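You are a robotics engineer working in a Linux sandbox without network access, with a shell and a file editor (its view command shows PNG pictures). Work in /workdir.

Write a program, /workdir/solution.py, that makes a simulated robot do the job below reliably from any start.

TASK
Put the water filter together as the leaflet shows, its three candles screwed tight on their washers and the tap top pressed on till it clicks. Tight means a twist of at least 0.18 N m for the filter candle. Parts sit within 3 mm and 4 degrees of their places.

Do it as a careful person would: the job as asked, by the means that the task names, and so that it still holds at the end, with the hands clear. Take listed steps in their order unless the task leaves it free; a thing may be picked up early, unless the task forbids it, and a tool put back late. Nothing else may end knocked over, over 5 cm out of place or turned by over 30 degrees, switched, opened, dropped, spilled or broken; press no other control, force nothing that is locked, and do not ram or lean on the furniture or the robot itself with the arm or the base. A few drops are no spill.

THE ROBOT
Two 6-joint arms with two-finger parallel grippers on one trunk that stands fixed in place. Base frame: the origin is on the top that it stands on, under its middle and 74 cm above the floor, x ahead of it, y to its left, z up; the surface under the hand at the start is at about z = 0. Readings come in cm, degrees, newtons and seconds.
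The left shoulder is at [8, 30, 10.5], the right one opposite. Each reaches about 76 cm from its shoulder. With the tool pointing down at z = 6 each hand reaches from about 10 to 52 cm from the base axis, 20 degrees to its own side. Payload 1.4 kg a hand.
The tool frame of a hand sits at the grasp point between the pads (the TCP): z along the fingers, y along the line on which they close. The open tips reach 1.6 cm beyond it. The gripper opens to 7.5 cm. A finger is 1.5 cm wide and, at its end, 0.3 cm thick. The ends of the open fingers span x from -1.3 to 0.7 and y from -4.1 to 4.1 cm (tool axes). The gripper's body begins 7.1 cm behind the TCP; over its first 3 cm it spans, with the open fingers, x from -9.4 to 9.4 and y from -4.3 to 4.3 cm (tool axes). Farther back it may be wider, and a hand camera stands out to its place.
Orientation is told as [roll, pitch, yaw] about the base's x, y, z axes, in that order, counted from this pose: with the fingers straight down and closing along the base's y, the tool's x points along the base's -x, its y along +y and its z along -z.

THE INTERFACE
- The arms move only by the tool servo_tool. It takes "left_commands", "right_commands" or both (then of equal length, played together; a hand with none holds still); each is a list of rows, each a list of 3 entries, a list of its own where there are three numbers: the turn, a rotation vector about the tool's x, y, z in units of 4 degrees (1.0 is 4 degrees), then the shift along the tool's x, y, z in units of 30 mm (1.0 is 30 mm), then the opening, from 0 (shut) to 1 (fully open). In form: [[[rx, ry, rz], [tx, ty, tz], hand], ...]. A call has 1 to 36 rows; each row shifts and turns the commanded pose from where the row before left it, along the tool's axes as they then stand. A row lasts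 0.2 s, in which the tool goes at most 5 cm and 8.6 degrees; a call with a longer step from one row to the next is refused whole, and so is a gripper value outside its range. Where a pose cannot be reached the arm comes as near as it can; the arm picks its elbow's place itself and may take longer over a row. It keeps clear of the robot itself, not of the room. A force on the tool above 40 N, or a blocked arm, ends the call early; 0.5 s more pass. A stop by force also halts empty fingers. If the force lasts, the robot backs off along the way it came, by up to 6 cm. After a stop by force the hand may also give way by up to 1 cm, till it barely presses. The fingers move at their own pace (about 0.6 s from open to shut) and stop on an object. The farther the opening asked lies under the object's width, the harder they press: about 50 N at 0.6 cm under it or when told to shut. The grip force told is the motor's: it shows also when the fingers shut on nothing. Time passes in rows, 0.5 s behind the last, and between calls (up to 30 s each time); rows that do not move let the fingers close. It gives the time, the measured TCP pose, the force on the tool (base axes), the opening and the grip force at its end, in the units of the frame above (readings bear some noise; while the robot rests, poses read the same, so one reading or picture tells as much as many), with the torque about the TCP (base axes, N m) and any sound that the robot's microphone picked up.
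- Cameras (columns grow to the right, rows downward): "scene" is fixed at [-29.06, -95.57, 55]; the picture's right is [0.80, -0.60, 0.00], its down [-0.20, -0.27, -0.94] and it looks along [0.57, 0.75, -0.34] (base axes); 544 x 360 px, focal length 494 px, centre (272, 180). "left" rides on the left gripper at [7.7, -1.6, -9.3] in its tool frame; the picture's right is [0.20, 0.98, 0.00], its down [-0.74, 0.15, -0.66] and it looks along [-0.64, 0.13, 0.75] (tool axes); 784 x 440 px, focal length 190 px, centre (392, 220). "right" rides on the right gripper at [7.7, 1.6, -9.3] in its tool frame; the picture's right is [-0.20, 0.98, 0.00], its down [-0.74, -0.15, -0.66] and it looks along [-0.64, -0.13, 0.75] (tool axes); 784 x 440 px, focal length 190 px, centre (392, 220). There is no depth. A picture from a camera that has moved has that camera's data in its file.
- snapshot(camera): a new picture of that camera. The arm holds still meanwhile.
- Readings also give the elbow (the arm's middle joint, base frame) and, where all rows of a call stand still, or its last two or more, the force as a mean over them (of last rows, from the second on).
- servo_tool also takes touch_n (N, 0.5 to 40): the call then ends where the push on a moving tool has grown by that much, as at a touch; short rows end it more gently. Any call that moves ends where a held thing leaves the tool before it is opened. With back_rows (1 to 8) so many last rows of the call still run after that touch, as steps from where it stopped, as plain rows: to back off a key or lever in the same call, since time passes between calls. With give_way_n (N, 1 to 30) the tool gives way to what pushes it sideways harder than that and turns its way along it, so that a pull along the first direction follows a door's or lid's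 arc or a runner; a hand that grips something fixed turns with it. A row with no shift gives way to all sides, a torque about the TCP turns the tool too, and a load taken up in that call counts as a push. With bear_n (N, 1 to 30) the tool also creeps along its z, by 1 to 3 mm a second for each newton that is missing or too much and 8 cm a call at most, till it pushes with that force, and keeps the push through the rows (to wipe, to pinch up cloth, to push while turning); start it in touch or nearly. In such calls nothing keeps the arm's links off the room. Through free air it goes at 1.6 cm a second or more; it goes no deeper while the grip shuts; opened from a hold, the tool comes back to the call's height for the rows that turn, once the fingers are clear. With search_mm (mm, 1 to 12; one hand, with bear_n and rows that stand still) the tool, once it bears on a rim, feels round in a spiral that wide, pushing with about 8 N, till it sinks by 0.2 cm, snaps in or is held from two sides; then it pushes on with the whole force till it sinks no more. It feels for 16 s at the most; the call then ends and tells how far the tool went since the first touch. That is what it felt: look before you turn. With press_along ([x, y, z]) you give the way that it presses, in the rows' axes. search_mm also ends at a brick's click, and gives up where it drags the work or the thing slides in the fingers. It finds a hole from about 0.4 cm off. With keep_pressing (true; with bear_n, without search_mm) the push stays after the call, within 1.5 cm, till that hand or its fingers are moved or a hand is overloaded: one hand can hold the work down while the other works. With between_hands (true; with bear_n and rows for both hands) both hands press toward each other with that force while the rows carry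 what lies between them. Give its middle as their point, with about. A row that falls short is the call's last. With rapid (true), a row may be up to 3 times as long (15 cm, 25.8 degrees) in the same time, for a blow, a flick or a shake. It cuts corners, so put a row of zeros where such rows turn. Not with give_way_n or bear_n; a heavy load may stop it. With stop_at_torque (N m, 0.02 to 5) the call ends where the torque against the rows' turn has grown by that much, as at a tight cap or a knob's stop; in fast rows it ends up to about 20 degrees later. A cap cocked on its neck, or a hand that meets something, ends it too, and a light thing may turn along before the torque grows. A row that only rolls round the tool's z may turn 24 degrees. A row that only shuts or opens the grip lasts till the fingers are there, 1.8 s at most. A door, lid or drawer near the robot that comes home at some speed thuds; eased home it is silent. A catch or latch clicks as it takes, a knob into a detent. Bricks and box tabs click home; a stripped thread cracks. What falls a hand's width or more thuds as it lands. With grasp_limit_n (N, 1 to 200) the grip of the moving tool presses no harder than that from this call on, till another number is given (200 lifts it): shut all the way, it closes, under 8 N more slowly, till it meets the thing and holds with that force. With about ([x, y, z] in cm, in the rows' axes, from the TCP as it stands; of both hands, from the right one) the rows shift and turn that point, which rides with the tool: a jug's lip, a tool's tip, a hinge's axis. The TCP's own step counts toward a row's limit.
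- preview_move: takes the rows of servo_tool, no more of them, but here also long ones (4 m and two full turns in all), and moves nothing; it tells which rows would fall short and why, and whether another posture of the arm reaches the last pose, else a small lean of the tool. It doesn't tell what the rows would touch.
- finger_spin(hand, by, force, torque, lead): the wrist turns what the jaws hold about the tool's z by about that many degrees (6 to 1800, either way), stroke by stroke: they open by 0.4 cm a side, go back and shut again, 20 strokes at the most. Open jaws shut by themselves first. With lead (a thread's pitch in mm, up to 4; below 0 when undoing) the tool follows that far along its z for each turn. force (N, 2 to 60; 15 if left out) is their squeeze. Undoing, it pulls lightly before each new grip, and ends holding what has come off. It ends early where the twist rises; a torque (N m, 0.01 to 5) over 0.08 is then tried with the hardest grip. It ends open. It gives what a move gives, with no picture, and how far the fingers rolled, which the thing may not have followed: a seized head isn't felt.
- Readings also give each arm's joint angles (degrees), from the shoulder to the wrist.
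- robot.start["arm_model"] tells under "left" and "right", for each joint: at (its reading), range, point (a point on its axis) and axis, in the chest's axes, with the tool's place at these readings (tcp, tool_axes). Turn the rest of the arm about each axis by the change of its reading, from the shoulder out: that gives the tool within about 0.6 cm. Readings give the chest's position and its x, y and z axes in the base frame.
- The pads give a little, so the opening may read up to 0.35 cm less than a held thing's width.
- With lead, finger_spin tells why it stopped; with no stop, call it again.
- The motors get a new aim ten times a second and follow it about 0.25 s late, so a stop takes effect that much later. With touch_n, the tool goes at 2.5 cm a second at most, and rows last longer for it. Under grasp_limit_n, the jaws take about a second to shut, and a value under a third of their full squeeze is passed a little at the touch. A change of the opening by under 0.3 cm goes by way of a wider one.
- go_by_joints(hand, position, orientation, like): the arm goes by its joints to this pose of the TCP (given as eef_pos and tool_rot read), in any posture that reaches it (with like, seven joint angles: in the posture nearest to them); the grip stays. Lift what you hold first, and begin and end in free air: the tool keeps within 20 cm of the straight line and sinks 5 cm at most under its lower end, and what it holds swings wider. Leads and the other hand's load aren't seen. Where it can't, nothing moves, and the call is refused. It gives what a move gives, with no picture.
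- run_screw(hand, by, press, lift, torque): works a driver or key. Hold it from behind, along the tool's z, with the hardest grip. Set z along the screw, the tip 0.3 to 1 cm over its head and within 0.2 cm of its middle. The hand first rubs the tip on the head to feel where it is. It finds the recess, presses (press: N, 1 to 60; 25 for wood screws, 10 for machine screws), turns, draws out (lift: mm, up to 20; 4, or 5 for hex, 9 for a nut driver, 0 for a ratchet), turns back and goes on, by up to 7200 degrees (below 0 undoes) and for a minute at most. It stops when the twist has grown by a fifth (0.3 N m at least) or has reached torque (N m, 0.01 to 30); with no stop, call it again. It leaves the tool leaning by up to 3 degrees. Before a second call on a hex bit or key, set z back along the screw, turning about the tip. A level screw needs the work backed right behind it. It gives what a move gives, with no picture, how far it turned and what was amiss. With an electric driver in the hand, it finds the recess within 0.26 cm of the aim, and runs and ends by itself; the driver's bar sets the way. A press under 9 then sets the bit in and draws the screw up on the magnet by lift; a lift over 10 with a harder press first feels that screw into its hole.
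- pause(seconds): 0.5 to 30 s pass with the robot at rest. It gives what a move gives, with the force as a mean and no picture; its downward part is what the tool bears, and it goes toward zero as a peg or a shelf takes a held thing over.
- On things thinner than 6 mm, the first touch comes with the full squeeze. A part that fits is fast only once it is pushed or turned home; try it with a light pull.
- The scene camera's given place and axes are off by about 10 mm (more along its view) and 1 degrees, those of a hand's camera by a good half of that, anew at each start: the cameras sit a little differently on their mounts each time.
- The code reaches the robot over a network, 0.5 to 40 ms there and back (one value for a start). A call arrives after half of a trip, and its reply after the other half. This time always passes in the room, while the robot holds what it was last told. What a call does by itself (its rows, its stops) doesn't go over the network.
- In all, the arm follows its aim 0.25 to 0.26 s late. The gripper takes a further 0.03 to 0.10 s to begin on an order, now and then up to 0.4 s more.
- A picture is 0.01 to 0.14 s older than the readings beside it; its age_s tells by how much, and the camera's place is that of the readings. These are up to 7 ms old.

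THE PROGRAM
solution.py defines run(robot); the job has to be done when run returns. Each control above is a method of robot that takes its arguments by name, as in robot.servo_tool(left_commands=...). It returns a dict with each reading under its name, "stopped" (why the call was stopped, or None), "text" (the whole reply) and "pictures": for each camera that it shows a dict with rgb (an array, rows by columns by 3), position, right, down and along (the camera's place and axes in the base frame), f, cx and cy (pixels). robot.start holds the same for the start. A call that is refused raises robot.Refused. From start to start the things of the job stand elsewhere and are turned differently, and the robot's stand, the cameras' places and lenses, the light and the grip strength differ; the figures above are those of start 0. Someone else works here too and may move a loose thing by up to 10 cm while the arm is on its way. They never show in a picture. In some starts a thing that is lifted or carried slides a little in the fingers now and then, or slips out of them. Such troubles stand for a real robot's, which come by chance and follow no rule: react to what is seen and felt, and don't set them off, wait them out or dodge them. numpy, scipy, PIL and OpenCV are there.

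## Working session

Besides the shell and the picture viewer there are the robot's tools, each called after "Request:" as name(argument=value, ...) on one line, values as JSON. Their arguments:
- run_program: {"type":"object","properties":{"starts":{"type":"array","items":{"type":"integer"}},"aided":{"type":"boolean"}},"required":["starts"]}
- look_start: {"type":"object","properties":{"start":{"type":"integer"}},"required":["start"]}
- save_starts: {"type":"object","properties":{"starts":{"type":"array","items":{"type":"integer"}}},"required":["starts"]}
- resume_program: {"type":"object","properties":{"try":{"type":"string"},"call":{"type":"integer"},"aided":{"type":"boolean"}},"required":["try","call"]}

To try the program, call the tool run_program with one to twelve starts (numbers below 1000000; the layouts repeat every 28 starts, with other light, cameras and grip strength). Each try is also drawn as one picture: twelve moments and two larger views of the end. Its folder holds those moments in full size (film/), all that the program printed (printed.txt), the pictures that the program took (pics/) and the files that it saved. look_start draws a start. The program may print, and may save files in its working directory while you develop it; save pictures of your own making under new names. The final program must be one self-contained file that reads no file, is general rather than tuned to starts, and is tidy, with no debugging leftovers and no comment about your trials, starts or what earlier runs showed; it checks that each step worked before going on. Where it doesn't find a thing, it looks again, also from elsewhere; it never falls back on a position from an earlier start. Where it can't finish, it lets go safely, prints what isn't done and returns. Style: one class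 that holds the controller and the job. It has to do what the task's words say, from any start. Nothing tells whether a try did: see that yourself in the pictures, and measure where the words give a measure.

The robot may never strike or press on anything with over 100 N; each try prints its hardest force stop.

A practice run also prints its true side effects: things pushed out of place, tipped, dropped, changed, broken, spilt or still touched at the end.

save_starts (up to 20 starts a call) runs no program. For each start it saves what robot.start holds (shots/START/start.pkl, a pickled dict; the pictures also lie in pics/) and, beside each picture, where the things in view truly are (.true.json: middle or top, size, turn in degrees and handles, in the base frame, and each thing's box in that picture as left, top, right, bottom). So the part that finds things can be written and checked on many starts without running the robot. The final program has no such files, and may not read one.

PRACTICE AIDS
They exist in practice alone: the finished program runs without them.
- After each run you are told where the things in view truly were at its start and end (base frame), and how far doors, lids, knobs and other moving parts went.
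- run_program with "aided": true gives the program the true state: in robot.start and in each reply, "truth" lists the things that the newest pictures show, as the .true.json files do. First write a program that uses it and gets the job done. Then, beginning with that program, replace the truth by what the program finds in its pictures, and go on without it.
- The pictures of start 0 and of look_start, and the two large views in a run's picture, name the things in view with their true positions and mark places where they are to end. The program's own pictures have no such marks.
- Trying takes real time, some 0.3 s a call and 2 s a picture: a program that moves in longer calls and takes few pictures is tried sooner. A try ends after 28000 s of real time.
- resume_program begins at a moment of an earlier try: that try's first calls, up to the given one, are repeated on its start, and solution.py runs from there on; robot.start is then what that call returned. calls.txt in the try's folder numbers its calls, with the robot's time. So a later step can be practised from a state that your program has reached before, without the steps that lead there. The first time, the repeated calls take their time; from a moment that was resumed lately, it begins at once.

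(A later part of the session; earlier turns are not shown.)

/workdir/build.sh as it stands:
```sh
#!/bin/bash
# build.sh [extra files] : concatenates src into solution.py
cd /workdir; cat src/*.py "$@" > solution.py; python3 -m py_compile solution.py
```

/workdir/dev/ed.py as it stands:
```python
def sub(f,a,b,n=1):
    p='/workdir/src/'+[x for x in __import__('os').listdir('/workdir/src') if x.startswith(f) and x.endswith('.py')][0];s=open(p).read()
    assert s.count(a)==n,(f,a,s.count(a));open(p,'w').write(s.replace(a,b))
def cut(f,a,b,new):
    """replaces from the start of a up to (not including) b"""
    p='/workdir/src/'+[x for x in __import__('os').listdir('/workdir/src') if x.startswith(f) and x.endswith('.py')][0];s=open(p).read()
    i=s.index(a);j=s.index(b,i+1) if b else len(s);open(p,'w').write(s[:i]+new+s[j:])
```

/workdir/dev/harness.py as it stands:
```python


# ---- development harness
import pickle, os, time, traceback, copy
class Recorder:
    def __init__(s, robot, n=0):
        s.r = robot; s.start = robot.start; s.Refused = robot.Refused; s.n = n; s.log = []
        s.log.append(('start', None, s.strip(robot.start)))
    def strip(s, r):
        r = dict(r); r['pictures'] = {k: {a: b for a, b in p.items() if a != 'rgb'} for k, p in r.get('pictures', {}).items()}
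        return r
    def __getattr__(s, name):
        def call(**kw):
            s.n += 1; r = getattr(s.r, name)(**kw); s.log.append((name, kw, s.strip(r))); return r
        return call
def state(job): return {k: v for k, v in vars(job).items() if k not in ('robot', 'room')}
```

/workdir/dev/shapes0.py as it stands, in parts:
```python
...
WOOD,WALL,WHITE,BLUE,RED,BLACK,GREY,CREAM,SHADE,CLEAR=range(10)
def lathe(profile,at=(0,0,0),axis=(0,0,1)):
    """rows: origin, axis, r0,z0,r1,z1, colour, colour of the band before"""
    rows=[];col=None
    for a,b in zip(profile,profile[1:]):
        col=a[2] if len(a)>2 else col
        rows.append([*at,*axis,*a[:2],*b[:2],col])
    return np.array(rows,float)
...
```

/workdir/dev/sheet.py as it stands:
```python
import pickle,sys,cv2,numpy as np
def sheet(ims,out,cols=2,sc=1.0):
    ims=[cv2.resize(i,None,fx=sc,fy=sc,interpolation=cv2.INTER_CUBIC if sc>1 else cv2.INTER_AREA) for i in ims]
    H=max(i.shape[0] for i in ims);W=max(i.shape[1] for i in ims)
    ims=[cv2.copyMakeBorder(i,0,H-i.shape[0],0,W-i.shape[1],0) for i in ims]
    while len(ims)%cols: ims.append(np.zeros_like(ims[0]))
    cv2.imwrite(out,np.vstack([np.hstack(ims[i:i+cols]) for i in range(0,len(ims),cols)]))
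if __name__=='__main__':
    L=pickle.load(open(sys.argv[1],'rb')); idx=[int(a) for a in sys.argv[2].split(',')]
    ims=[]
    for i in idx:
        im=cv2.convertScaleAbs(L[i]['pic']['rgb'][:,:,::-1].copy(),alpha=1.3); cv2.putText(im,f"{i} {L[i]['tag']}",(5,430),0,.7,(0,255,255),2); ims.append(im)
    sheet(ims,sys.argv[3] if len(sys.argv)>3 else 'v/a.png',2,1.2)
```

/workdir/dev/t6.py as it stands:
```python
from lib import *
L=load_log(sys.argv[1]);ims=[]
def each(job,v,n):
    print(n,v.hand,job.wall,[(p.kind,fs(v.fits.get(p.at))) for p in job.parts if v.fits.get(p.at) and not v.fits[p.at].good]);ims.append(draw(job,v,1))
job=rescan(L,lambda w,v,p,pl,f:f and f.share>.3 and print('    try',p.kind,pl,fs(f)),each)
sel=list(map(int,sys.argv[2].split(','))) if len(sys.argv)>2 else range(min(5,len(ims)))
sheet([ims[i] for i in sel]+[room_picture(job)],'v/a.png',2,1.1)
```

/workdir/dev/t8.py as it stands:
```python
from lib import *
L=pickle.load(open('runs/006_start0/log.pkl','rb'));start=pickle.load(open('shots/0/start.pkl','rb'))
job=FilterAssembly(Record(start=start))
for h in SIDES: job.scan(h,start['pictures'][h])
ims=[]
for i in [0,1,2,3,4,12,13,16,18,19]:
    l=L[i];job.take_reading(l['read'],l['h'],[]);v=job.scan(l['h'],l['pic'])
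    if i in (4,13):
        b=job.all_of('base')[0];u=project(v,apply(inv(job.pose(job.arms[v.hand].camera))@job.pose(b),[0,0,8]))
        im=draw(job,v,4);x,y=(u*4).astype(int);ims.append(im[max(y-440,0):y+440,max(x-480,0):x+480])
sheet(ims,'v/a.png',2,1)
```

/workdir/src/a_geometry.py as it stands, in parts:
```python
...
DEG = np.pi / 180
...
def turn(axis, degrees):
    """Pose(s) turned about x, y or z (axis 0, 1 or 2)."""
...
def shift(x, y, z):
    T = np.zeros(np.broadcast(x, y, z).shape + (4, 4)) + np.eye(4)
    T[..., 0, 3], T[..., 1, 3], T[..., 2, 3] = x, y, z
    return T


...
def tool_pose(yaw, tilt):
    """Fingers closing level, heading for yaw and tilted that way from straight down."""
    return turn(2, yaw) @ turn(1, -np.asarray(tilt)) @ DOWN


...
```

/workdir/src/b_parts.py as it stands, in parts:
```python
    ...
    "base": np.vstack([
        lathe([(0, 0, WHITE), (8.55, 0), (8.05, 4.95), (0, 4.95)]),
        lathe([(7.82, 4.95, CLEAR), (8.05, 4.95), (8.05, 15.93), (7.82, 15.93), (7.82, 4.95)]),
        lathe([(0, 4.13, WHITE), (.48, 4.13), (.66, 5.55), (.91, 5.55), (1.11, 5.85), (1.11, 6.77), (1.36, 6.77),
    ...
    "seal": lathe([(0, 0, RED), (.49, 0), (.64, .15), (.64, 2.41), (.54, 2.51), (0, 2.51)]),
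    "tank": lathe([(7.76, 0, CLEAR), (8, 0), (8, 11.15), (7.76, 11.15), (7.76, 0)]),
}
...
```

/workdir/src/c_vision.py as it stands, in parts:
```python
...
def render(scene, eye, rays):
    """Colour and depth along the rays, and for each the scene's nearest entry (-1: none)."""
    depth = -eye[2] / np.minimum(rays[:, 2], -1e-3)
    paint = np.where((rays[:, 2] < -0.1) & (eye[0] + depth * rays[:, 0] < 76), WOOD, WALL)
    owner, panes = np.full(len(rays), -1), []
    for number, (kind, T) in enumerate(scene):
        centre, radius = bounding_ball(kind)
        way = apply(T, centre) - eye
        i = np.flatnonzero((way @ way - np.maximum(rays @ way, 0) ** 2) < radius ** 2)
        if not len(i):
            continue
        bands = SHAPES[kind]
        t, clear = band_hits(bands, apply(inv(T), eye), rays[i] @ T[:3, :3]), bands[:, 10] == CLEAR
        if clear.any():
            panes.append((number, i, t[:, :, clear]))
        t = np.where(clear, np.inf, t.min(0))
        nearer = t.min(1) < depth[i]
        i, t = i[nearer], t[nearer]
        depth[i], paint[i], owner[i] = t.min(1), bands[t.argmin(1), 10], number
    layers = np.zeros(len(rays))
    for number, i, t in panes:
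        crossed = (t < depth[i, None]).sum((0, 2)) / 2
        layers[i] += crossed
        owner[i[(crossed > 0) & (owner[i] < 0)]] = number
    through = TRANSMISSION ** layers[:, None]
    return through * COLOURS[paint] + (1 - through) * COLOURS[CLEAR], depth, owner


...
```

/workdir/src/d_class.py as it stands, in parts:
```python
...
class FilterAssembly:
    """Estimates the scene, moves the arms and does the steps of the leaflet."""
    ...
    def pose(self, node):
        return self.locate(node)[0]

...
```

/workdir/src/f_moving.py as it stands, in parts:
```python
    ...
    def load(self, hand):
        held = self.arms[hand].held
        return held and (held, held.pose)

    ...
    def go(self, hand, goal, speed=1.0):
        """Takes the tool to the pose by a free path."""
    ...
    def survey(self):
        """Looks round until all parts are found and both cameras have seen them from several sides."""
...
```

View /workdir/v/a.png

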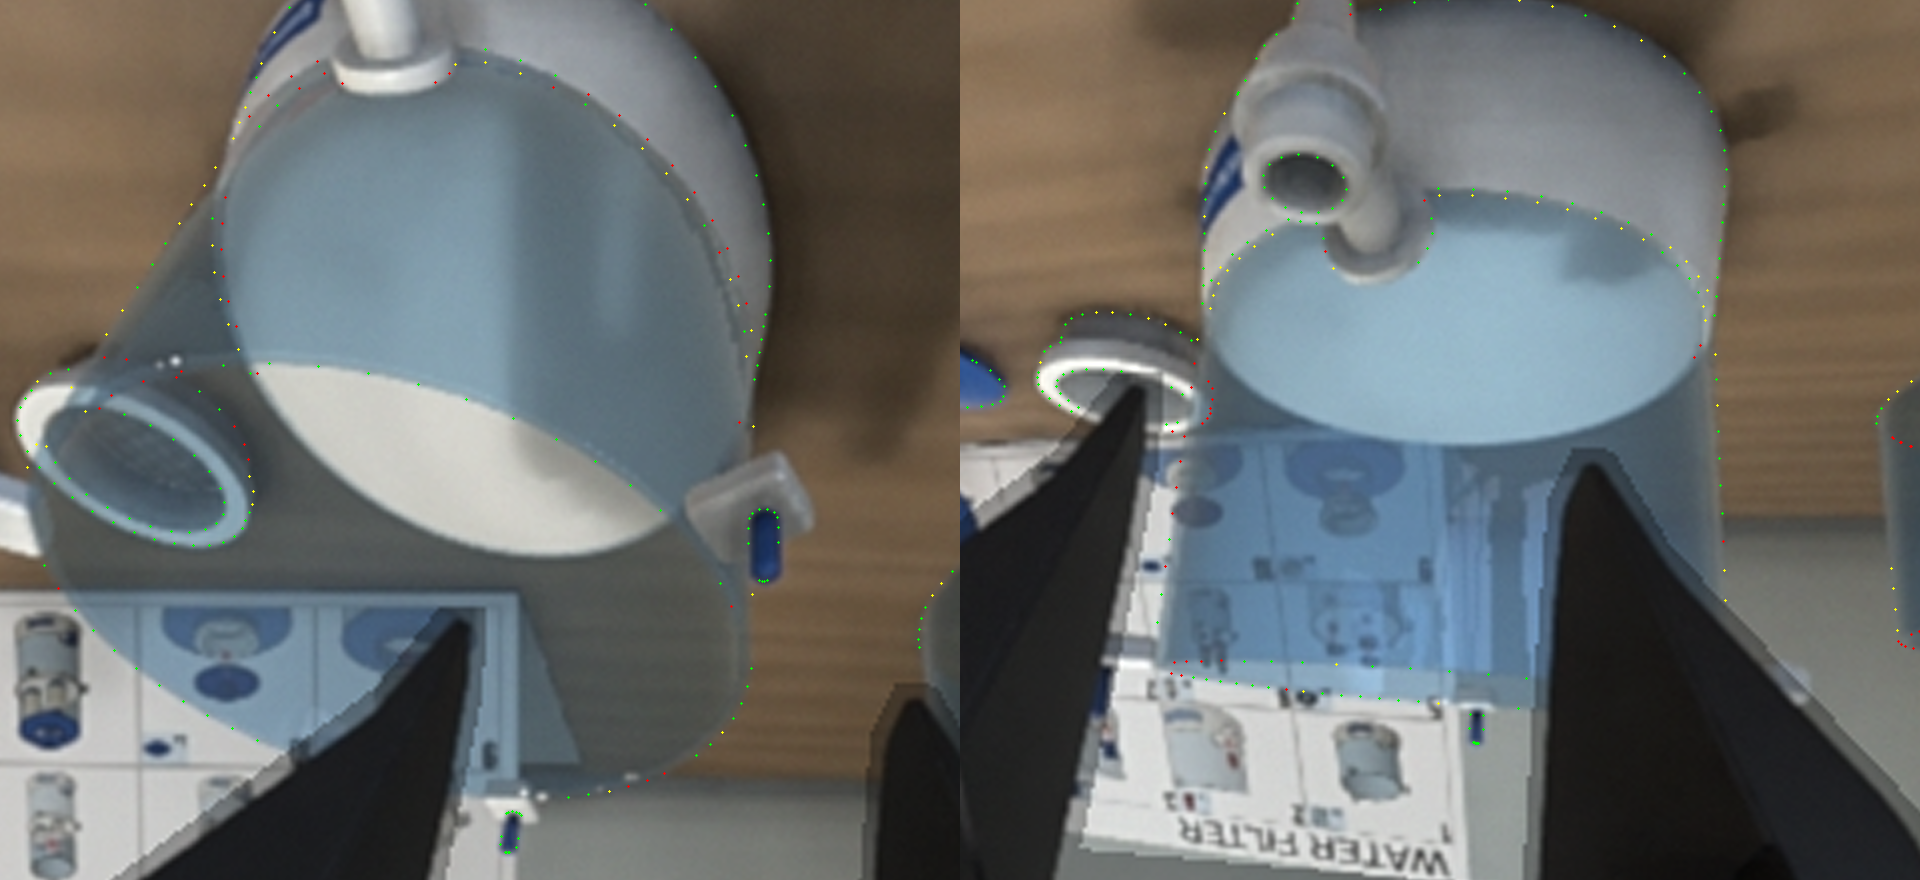

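```bash
cd /workdir/dev && python3 - <<'E'
from ed import *
sub('b_','''        lathe([(0, 0, WHITE), (8.55, 0), (8.05, 4.95), (0, 4.95)]),
        lathe([(7.82, 4.95, CLEAR), (8.05, 4.95), (8.05, 15.93), (7.82, 15.93), (7.82, 4.95)]),''','''        lathe([(0, 0, WHITE), (8.55, 0), (7.96, 4.95), (0, 4.95)]),
        lathe([(7.96, 4.95, CLEAR), (7.96, 15.93)]),''')
sub('b_','''lathe([(7.76, 0, CLEAR), (8, 0), (8, 11.15), (7.76, 11.15), (7.76, 0)])''','''lathe([(7.89, 0, CLEAR), (7.89, 11.15)])''')
sub('c_',".sum((0, 2)) / 2",".sum((0, 2))")
E
cd .. && python3 dev/t8.py && python3 dev/t6.py 008_start1 2>&1 | grep base; cat dev/shapes0.py | head -40
```

```text
    try base [40. 41.] n217 sh0.75 col0.97 sur3 ok
import numpy as np
from k import *
WOOD,WALL,WHITE,BLUE,RED,BLACK,GREY,CREAM,SHADE,CLEAR=range(10)
def lathe(profile,at=(0,0,0),axis=(0,0,1)):
    """rows: origin, axis, r0,z0,r1,z1, colour, colour of the band before"""
    rows=[];col=None
    for a,b in zip(profile,profile[1:]):
        col=a[2] if len(a)>2 else col
        rows.append([*at,*axis,*a[:2],*b[:2],col])
    return np.array(rows,float)
def around(r,first): return [Rz(first+120*k)@[r,0,0] for k in range(3)]
D=dict(seal_r=.63,seal_h=2.5,top_r=1.55,top_h=2.75,top_b=.85,top_H=3.2,c_fr=2.3,c_fh=1.0,c_r=2.3,c_h=6.4,c_r2=1.95,c_h2=6.8,c_k=1.35,c_H=8.4,
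 w_R=1.75,w_r=.88,w_h=.8,d_R=8.45,d_z0=.5,d_h=1.8,d_fl=1.0,d_sr=4.5,d_s=.8,d_sh=2.7,d_p=.7,d_ph=4.2,d_er=9.3,d_eR=.9,d_ei=.42,d_e0=.5,d_e1=1.0,
 b_R=9.05,b_r=8.2,b_h=5.5,b_wr=8.0,b_H=16.,b_pr=9.3,b_p=.28,b_p0=16.,b_pH=17.5,b_tx=12.1,b_tH=8.7,b_tr=1.12,b_ti=.75,b_tf=1.37,b_tz=7.3,b_t1=6.,b_t0=4.7,b_pz=6.6,b_pp=.65,b_fl=1.15,
 t_R=8.,t_h=11.2,l_R=8.25,l_z0=.6,l_z1=.95,l_z2=1.3,l_c=3.75,l_ci=3.45,l_h=2.8,s_r=3.3,s_R=4.05,s_z=2.0,s_h=2.8,s_i=3.0,s_fl=.3,p_R=4.1,p_z0=.6,p_z1=.95,p_k=1.1,p_h=3.0,p_z2=1.1)
def shapes(D):
    g=type('G',(),D);S={}
    S['seal']=lathe([(0,0,RED),(g.seal_r-.15,0),(g.seal_r,.15),(g.seal_r,g.seal_h-.1),(g.seal_r-.1,g.seal_h),(0,g.seal_h)])
    S['tap top']=lathe([(0,0,BLUE),(g.top_r-.05,0),(g.top_r,.05),(g.top_r,g.top_h-.15),(g.top_r-.15,g.top_h),(g.top_b,g.top_h),(g.top_b,g.top_H-.15),(g.top_b-.15,g.top_H),(0,g.top_H)])
    S['candle']=lathe([(0,0,BLUE),(g.c_fr-.1,0),(g.c_fr,.1),(g.c_fr,g.c_fh,CREAM),(g.c_r,g.c_fh+.05),(g.c_r,g.c_h),(g.c_r2,g.c_h2),(g.c_k,g.c_h2,BLUE),(g.c_k,g.c_H-.2),(g.c_k-.2,g.c_H),(0,g.c_H)])
    S['washer']=lathe([(g.w_r,0,BLACK),(g.w_R,0),(g.w_R,g.w_h),(g.w_r,g.w_h),(g.w_r,0)])
    S['deck']=np.vstack([lathe([(0,0,WHITE),(7.6,0),(7.6,g.d_z0),(g.d_R,g.d_z0),(g.d_R,g.d_h),(g.d_R-.25,g.d_h),(g.d_R-.25,g.d_fl),(g.d_p,g.d_fl),(g.d_p,g.d_ph-.1),(g.d_p-.1,g.d_ph),(0,g.d_ph)])]
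      +[lathe([(g.d_s,g.d_fl,GREY),(g.d_s,g.d_sh-.25),(g.d_s-.22,g.d_sh),(0,g.d_sh)],p) for p in around(g.d_sr,180)]
      +[lathe([(g.d_ei,g.d_e0,WHITE),(g.d_eR,g.d_e0),(g.d_eR,g.d_e1),(g.d_ei,g.d_e1),(g.d_ei,g.d_e0)],p) for p in around(g.d_er,0)])
    S['base']=np.vstack([lathe([(0,0,WHITE),(g.b_R,0),(g.b_r,g.b_h),(0,g.b_h)]),lathe([(g.b_wr,g.b_h,CLEAR),(g.b_wr,g.b_H)]),
      lathe([(0,g.b_t0,WHITE),(.48,g.b_t0),(.66,g.b_t1),(g.b_tr-.2,g.b_t1),(g.b_tr,g.b_t1+.3),(g.b_tr,g.b_tz-.15),(g.b_tf,g.b_tz-.15),(g.b_tf,g.b_tz+.15),(g.b_tr,g.b_tz+.15),(g.b_tr,g.b_tH-.1),(g.b_tr-.1,g.b_tH),(g.b_ti,g.b_tH,SHADE),(g.b_ti-.05,g.b_tH-1.8),(0,g.b_tH-1.8)],(-g.b_tx,0,0)),
      lathe([(g.b_fl,8.,WHITE),(g.b_fl,8.3),(g.b_pp,8.3),(g.b_pp,11.1)],(0,0,g.b_pz),(-1,0,0))]
      +[lathe([(g.b_p,g.b_p0,BLUE),(g.b_p,g.b_pH-.25),(.1,g.b_pH),(0,g.b_pH)],p) for p in around(g.b_pr,0)]
      +[lathe([(0,g.b_p0-.7,WALL),(1.1,g.b_p0-.7),(1.1,g.b_p0),(0,g.b_p0)],p) for p in around(g.b_pr-.3,0)])
    S['tank']=lathe([(g.t_R,0,CLEAR),(g.t_R,g.t_h)])
    S['lid']=lathe([(g.l_ci,g.l_z0,BLUE),(7.5,g.l_z0),(7.5,0),(7.6,0),(7.6,g.l_z0),(g.l_R,g.l_z0),(g.l_R,g.l_z1),(g.l_c,g.l_z2),(g.l_c,g.l_h),(g.l_ci,g.l_h),(g.l_ci,g.l_z0)])
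    S['strainer']=lathe([(0,0,WHITE),(g.s_r,0),(g.s_r,g.s_z),(g.s_R,g.s_z),(g.s_R,g.s_h),(g.s_i,g.s_h),(g.s_i,g.s_fl,GREY),(0,g.s_fl)])
    S['cap']=lathe([(0,0,BLUE),(2.8,0),(2.8,g.p_z0),(g.p_R,g.p_z0),(g.p_R,g.p_z1),(g.p_k,g.p_z2),(g.p_k,g.p_h-.15),(g.p_k-.15,g.p_h),(0,g.p_h)])
    return S
```

View /workdir/v/a.png

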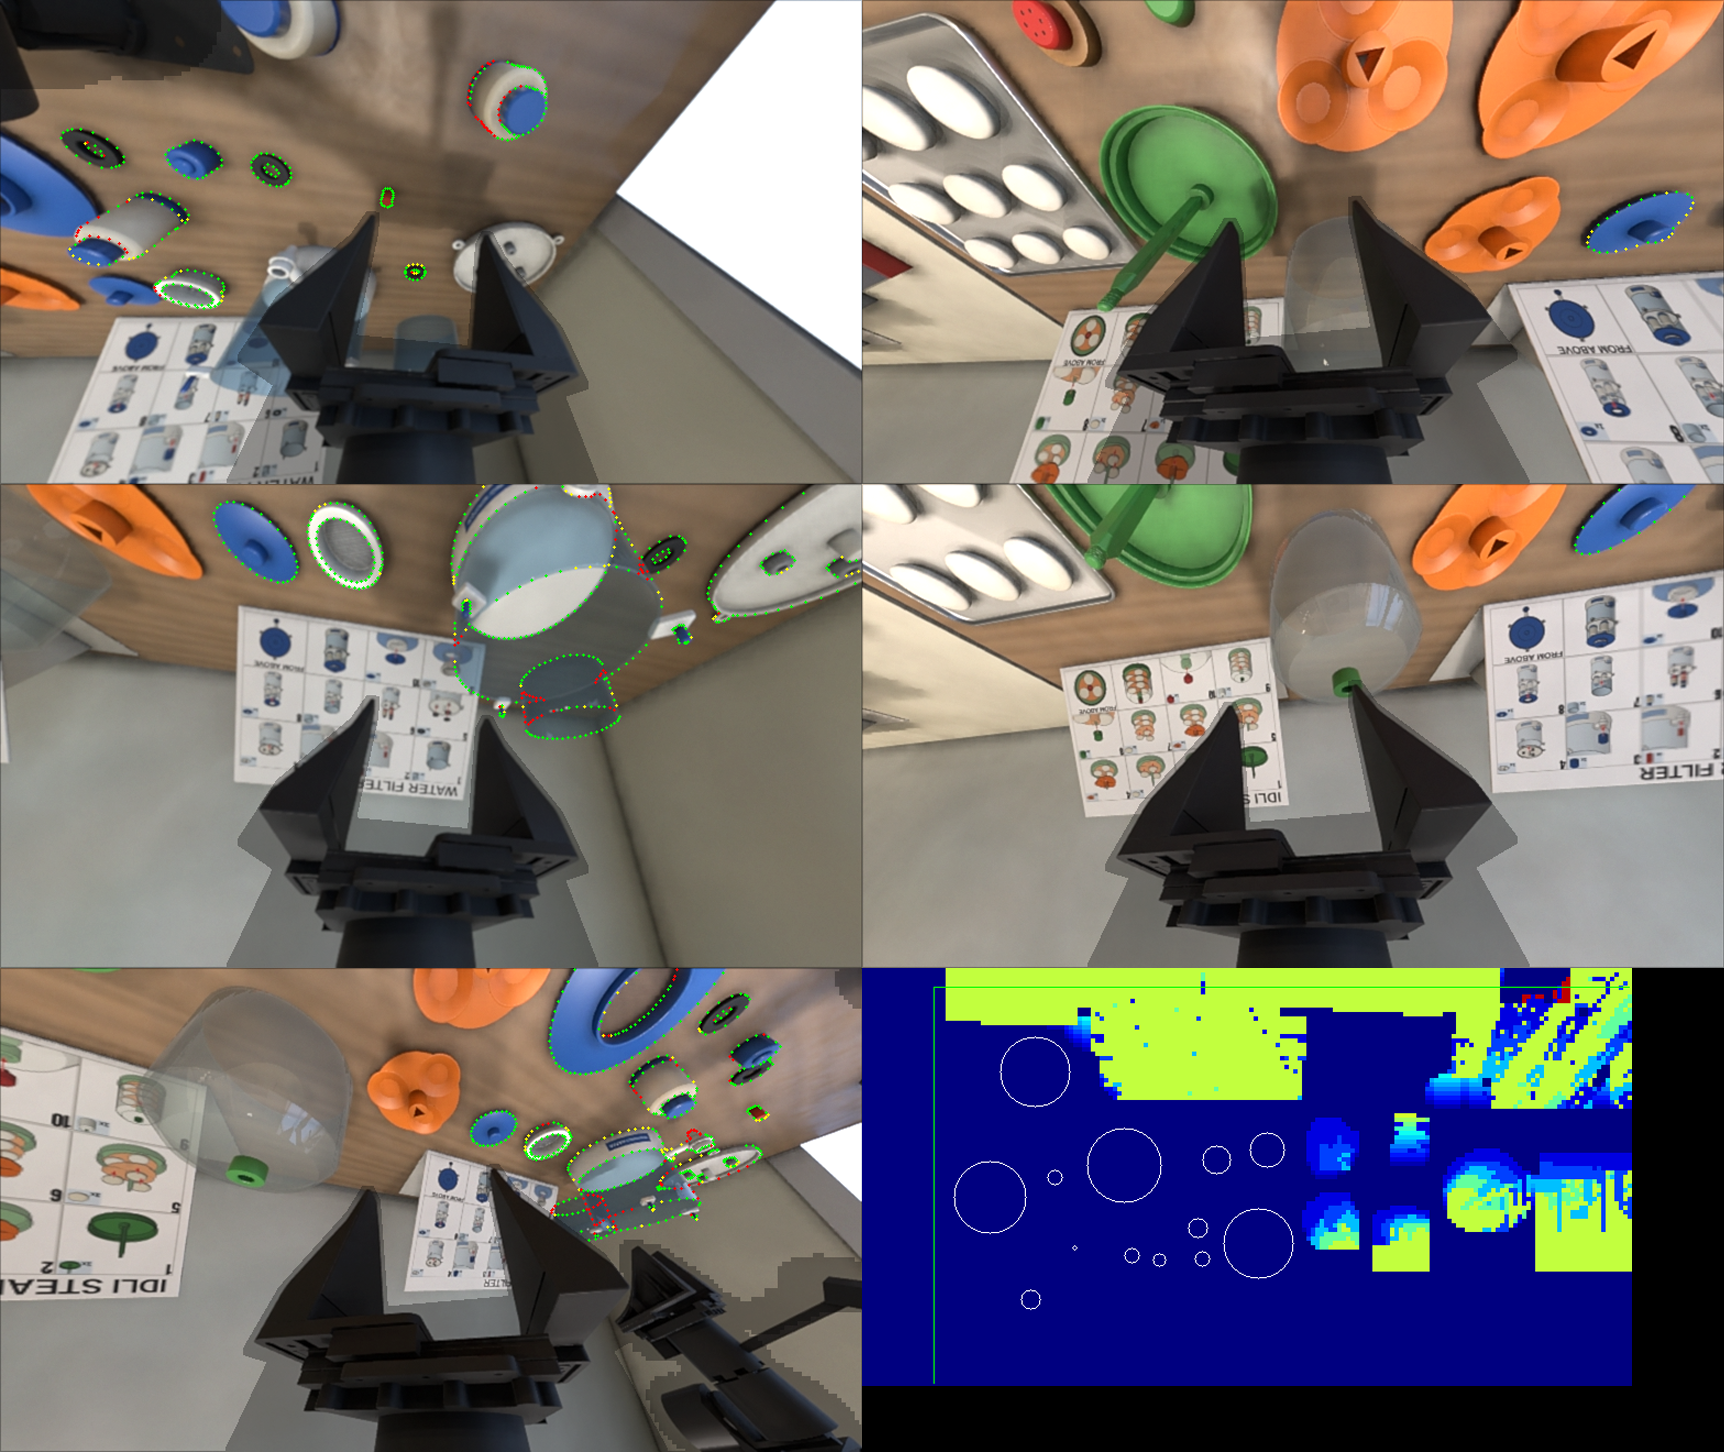

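```bash
cd /workdir && cat >> dev/harness.py <<'E'
NAMES={'water filter base':'base','tap seal':'seal','tap top':'tap top','candle deck':'deck','sealing washer':'washer','upper tank':'tank','filter lid':'lid','strainer cup':'strainer','filler cap':'cap','filter candle':'candle'}
def true_pose(t):
    k=NAMES[t['name']];c=np.array(t['centre'],float);c[2]=t['foot_top_z'][0]
    if k=='base': return shift(*c)@turn(2,t['yaw']+90)@shift(1.79,0,0)
    if k=='deck': return shift(*c)@turn(2,t['yaw']+90)@shift(-.8,0,0)
    return shift(*c)
np.set_printoptions(linewidth=200,suppress=True,precision=2)
E
cat > dev/x4.py <<'E'
def run(robot):
    rec=Recorder(robot); job=FilterAssembly(rec); t0=time.process_time()
    try: job.survey()
    except Exception: traceback.print_exc()
    pickle.dump(rec.log,open('log.pkl','wb'))
    pickle.dump(state(job),open('state.pkl','wb'))
    print(job.wall,len(job.parts),len(job.sightings),rec.n,round(time.process_time()-t0),job.reply['time_s'])
    truth=[(NAMES[t['name']],true_pose(t)) for _,_,r in rec.log for t in r.get('truth',[]) if t['name'] in NAMES]
    if truth: print([(p.kind,min([(job.pose(p)-U)[:2,3] for k,U in truth if k==p.kind] or [np.ones(2)*99],key=norm).round(1).tolist()) for p in job.parts])
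E
./build.sh dev/harness.py dev/x4.py
```

```text
(no output)
```

Request:
run_program(starts=[0,1,17], aided=true)

```text
start 0: the program ran to its end; ended at 26 s after 16 calls; force stops 0; side effects: none; picture: runs/009_start0/film.png
truly, at the start (base frame, cm): water filter base middle [39.7, 5.0, 8.8], turned -90.0 degrees; tap seal middle [14.9, 20.3, 1.3], turned -97.0 degrees; candle deck middle [33.4, 37.1, 2.1], turned 26.0 degrees; sealing washer middle [31.2, -11.0, 0.4], turned 179.0 degrees; sealing washer middle [11.5, 5.6, 0.4], turned 3.0 degrees; sealing washer middle [15.1, -2.4, 0.4], turned -176.0 degrees; upper tank middle [58.7, 30.9, 5.6], turned -97.0 degrees; filter lid middle [30.5, -25.5, 1.4], turned -90.0 degrees; strainer cup middle [47.4, -11.7, 1.4], turned 20.0 degrees; filler cap middle [46.6, -24.1, 1.5], turned -148.0 degrees; filter candle middle [26.1, 19.4, 4.2], turned -81.0 degrees; filter candle middle [21.0, 8.3, 4.2], turned -37.0 degrees; filter candle middle [12.6, -11.6, 4.2], turned 104.0 degrees; idli mould middle [46.5, -42.3, 2.1], turned -110.0 degrees; idli mould middle [30.0, -43.3, 2.1], turned -55.0 degrees; water filter leaflet middle [66.9, -19.4, 13.3], turned -89.0 degrees
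truly, at the end (base frame, cm): water filter base middle [39.7, 5.0, 8.8], turned -90.0 degrees; tap seal middle [14.9, 20.3, 1.3], turned -97.0 degrees; candle deck middle [33.4, 37.1, 2.1], turned 26.0 degrees; sealing washer middle [31.2, -11.0, 0.4], turned 179.0 degrees; sealing washer middle [11.5, 5.6, 0.4], turned 3.0 degrees; sealing washer middle [15.1, -2.4, 0.4], turned -176.0 degrees; upper tank middle [58.7, 30.9, 5.6], turned -97.0 degrees; filter lid middle [30.5, -25.5, 1.4], turned -90.0 degrees; strainer cup middle [47.4, -11.7, 1.4], turned 20.0 degrees; filler cap middle [46.6, -24.1, 1.5], turned -148.0 degrees; tap top middle [20.7, -4.2, 1.6], turned 163.0 degrees; filter candle middle [26.1, 19.4, 4.2], turned -81.0 degrees; filter candle middle [21.0, 8.3, 4.2], turned -37.0 degrees; filter candle middle [12.6, -11.6, 4.2], turned 104.0 degrees; idli mould middle [30.0, -43.3, 2.1], turned -55.0 degrees; idli mould middle [46.5, -42.3, 2.1], turned -110.0 degrees
48.0 14 10 16 5 26.2
[('base', [-0.2, 0.2]), ('deck', [-0.2, 0.2]), ('tank', [-0.1, 0.2]), ('lid', [-0.3, 0.0]), ('cap', [-0.2, 0.1]), ('strainer', [-0.2, 0.1]), ('candle', [-0.2, 0.3]), ('candle', [-0.3, 0.3]), ('candle', [-0.3, 0.2]), ('tap top', [-0.3, 0.3]), ('washer', [-0.3, 0.3]), ('washer', [-0.3, 0.2]), ('seal', [-0.3, 0.4]), ('washer', [-0.3, 0.1])]

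start 1: the program ran to its end; ended at 37 s after 18 calls; force stops 0; side effects: none; picture: runs/009_start1/film.png
truly, at the start (base frame, cm): water filter base middle [36.8, 40.2, 8.8], turned -87.0 degrees; tap seal middle [19.7, 51.1, 1.3], turned 103.0 degrees; candle deck middle [31.7, 70.6, 2.1], turned -82.0 degrees; sealing washer middle [17.6, 22.4, 0.4], turned 89.0 degrees; sealing washer middle [35.4, 55.9, 0.4], turned -24.0 degrees; sealing washer middle [18.1, 38.3, 0.4], turned -37.0 degrees; upper tank middle [59.3, 60.7, 5.6], turned -94.0 degrees; filter lid middle [21.6, 9.6, 1.4], turned -90.0 degrees; strainer cup middle [40.2, 19.4, 1.4], turned 16.0 degrees; filler cap middle [42.5, 7.9, 1.5], turned 91.0 degrees; tap top middle [17.2, 32.0, 1.6], turned 13.0 degrees; filter candle middle [8.0, 60.9, 4.2], turned -34.0 degrees; filter candle middle [24.8, 23.4, 4.2], turned 168.0 degrees; filter candle middle [5.1, 45.1, 4.2], turned 18.0 degrees; idli mould middle [22.9, -24.0, 2.1], turned -90.0 degrees; steamer dish middle [32.5, -41.0, 7.9], turned -90.0 degrees
truly, at the end (base frame, cm): water filter base middle [36.8, 40.2, 8.8], turned -87.0 degrees; tap seal middle [19.7, 51.1, 1.3], turned 103.0 degrees; candle deck middle [31.7, 70.6, 2.1], turned -82.0 degrees; sealing washer middle [17.6, 22.4, 0.4], turned 89.0 degrees; sealing washer middle [35.4, 55.9, 0.4], turned -24.0 degrees; sealing washer middle [18.1, 38.3, 0.4], turned -37.0 degrees; upper tank middle [59.3, 60.7, 5.6], turned -94.0 degrees; filter lid middle [21.6, 9.6, 1.4], turned -90.0 degrees; strainer cup middle [40.2, 19.4, 1.4], turned 16.0 degrees; filler cap middle [42.5, 7.9, 1.5], turned 91.0 degrees; tap top middle [17.2,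 32.0, 1.6], turned 13.0 degrees; filter candle middle [8.0, 60.9, 4.2], turned -34.0 degrees; filter candle middle [24.8, 23.4, 4.2], turned 168.0 degrees; filter candle middle [5.1, 45.1, 4.2], turned 18.0 degrees; idli mould middle [41.5, -7.3, 2.1], turned -110.0 degrees; idli mould middle [25.0, -8.3, 2.1], turned -55.0 degrees
83.0 14 11 18 6 37.0
[('candle', [0.9, -0.1]), ('candle', [1.4, 0.3]), ('strainer', [0.9, -0.3]), ('tap top', [1.0, 0.1]), ('washer', [0.9, 0.0]), ('washer', [1.1, 0.1]), ('washer', [1.4, -0.1]), ('seal', [1.3, 0.1]), ('cap', [0.8, -0.4]), ('base', [1.3, -0.2]), ('deck', [1.6, -0.0]), ('lid', [0.7, 0.0]), ('tank', [1.5, -0.6]), ('candle', [1.3, 0.4])]

start 17: the program ran to its end; ended at 36 s after 16 calls; force stops 0; side effects: none; picture: runs/009_start17/film.png
truly, at the start (base frame, cm): water filter base middle [37.7, 34.6, 8.8], turned -90.0 degrees; candle deck middle [33.8, 63.7, 2.1], turned -97.0 degrees; sealing washer middle [33.0, 12.8, 0.4], turned 34.0 degrees; sealing washer middle [14.9, 24.8, 0.4], turned -93.0 degrees; sealing washer middle [33.0, 20.3, 0.4], turned 137.0 degrees; upper tank middle [64.2, 52.7, 5.6], turned 162.0 degrees; filter lid middle [19.9, 6.5, 1.4], turned 90.0 degrees; strainer cup middle [44.6, 16.8, 1.4], turned 81.0 degrees; filler cap middle [49.5, 3.5, 1.5], turned 100.0 degrees; tap top middle [40.5, 3.8, 1.6], turned -69.0 degrees; filter candle middle [32.9, 48.5, 4.2], turned -23.0 degrees; filter candle middle [13.0, 50.1, 4.2], turned -14.0 degrees; filter candle middle [15.6, 39.9, 4.2], turned -39.0 degrees; steamer hood middle [51.6, -30.0, 8.8], turned -89.0 degrees; idli mould middle [27.9, -29.0, 2.1], turned -90.0 degrees; steamer dish middle [37.5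, -46.0, 7.9], turned -90.0 degrees
truly, at the end (base frame, cm): water filter base middle [37.7, 34.6, 8.8], turned -90.0 degrees; tap seal middle [18.9, 30.0, 1.3], turned 68.0 degrees; candle deck middle [33.8, 63.7, 2.1], turned -97.0 degrees; sealing washer middle [33.0, 12.8, 0.4], turned 34.0 degrees; sealing washer middle [14.9, 24.8, 0.4], turned -93.0 degrees; sealing washer middle [33.0, 20.3, 0.4], turned 137.0 degrees; upper tank middle [64.2, 52.7, 5.6], turned 162.0 degrees; filter lid middle [19.9, 6.5, 1.4], turned 90.0 degrees; strainer cup middle [44.6, 16.8, 1.4], turned 81.0 degrees; filler cap middle [49.5, 3.5, 1.5], turned 100.0 degrees; tap top middle [40.5, 3.8, 1.6], turned -69.0 degrees; filter candle middle [32.9, 48.5, 4.2], turned -23.0 degrees; filter candle middle [13.0, 50.1, 4.2], turned -14.0 degrees; filter candle middle [15.6, 39.9, 4.2], turned -39.0 degrees; idli mould middle [30.0, -13.3, 2.1], turned -55.0 degrees; idli mould middle [46.5, -12.3, 2.1], turned -110.0 degrees
77.0 14 10 16 6 35.6
[('base', [0.0, -0.0]), ('cap', [-0.3, -0.2]), ('tap top', [-0.4, -0.0]), ('washer', [-0.1, 0.1]), ('washer', [-0.2, 0.0]), ('deck', [0.3, 0.1]), ('candle', [0.2, 0.1]), ('strainer', [-0.1, -0.1]), ('tank', [0.3, -0.2]), ('lid', [-0.3, 0.2]), ('washer', [-0.1, 0.2]), ('candle', [0.2, 0.3]), ('candle', [0.1, 0.3]), ('seal', [-0.0, 0.2])]
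```

```bash
cd /workdir && cat >> src/b_parts.py <<'E'


# How each part is held: the radius of the pinched wall (0: across its middle), the height of the
# fingertips, the width between the fingers, and how much wider they come and go.
GRIPS = {kind: Record(radius=radius, low=low, width=width, play=play) for kind, (radius, low, width, play) in {
    "seal": (0, 1.6, 1.28, 1.6), "tap top": (0, 1.0, 2.98, 1.6), "deck": (0, 2.2, 1.38, 1.8),
    "washer": (0, .12, 3.6, 1.5), "candle": (0, 7.0, 2.74, 1.6), "tank": (7.89, 9.3, .3, 2.4),
    "lid": (3.81, 1.45, .45, 2.0), "strainer": (3.57, 1.8, .85, 1.8), "cap": (0, 1.3, 2.12, 1.6)}.items()}
# Where each part goes: on which part, at which height, and from how far above that it must be led in.
SEATS = {kind: Record(on=on, height=height, entry=entry) for kind, (on, height, entry) in {
    "seal": ("base", 6.6, 1.5), "tap top": ("base", 7.07, 2.0), "deck": ("base", 15.28, 1.35),
    "washer": ("deck", 1.1, 1.75), "candle": ("deck", 1.8, 1.05), "tank": ("deck", 1.1, 1.0),
    "lid": ("tank", 10.55, .6), "strainer": ("lid", .84, 1.75), "cap": ("strainer", 2.02, .7)}.items()}
TILTS, YAWS = np.arange(-8, 65, 4.0), np.arange(-180, 180, 10.0)


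def grip_pose(kind, tilt, side):
    """The tool in the frame of the part that it holds, heading along that frame's x."""
    grip, a = GRIPS[kind], np.asarray(tilt) * DEG
    height = grip.low + 0.55 * abs(np.sin(a)) + 0.45 * np.cos(a)
    return shift(0.4 * (kind == "tank"), side * grip.radius, height) @ tool_pose(0, tilt) @ shift(-0.15, 0, -1.15)
E
cat > dev/layouts2.py <<'E'
from lib import *
import glob
for s in range(28):
    seen={}
    for f in glob.glob(f'shots/{s}/pics/*.true.json')+glob.glob(f'shots/{s}/*.true.json'):
        for t in json.load(open(f)) if isinstance(json.load(open(f)),list) else json.load(open(f))['things']:
            seen[(t['name'],tuple(np.round(t['centre'][:2])))]=t
    print(s,sum(k[0] in NAMES for k in seen),end='; ')
E
cat dev/layouts.py; python3 dev/layouts2.py
```

```text
import json,pickle,glob,numpy as np,cv2
for s in range(28):
    T={}
    for c in ['scene','left','right']:
        for t in json.load(open(f'shots/{s}/pics/000_{c}.true.json'))['things']:
            T[(t['name'],tuple(t['centre']))]=t
    d=pickle.load(open(f'shots/{s}/start.pkl','rb'))
    print(s,'L',d['left_eef_pos'],'R',d['right_eef_pos'],'cam',d['pictures']['scene']['position'],d['pictures']['scene']['f'],d['pictures']['left']['f'])
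    print('    ',' | '.join(f"{k[0].replace('water filter ','').replace('sealing ','').replace('filter ','')} {k[1][0]:.0f},{k[1][1]:.0f}"+(f" y{t['yaw']:.0f}" if 'base' in k[0] or 'deck' in k[0] or 'tank' in k[0] or 'leaf' in k[0] or 'lid' in k[0] else '') for k,t in sorted(T.items())))
ims=[cv2.cvtColor(pickle.load(open(f'shots/{s}/start.pkl','rb'))['pictures']['scene']['rgb'],cv2.COLOR_RGB2BGR) for s in range(28)]
for i,im in enumerate(ims): cv2.putText(im,str(i),(5,25),0,1,(0,0,255),2)
for j in range(0,28,12):
    g=ims[j:j+12]; g+= [np.zeros_like(g[0])]*(12-len(g))
    cv2.imwrite(f'v/scenes{j//12}.jpg',np.vstack([np.hstack(g[r*3:r*3+3]) for r in range(4)]))
0 13; 1 14; 2 13; 3 13; 4 14; 5 13; 6 11; 7 13; 8 12; 9 12; 10 14; 11 14; 12 10; 13 14; 14 13; 15 13; 16 14; 17 13; 18 13; 19 14; 20 13; 21 13; 22 13; 23 14; 24 13; 25 14; 26 14; 27 14; 
```

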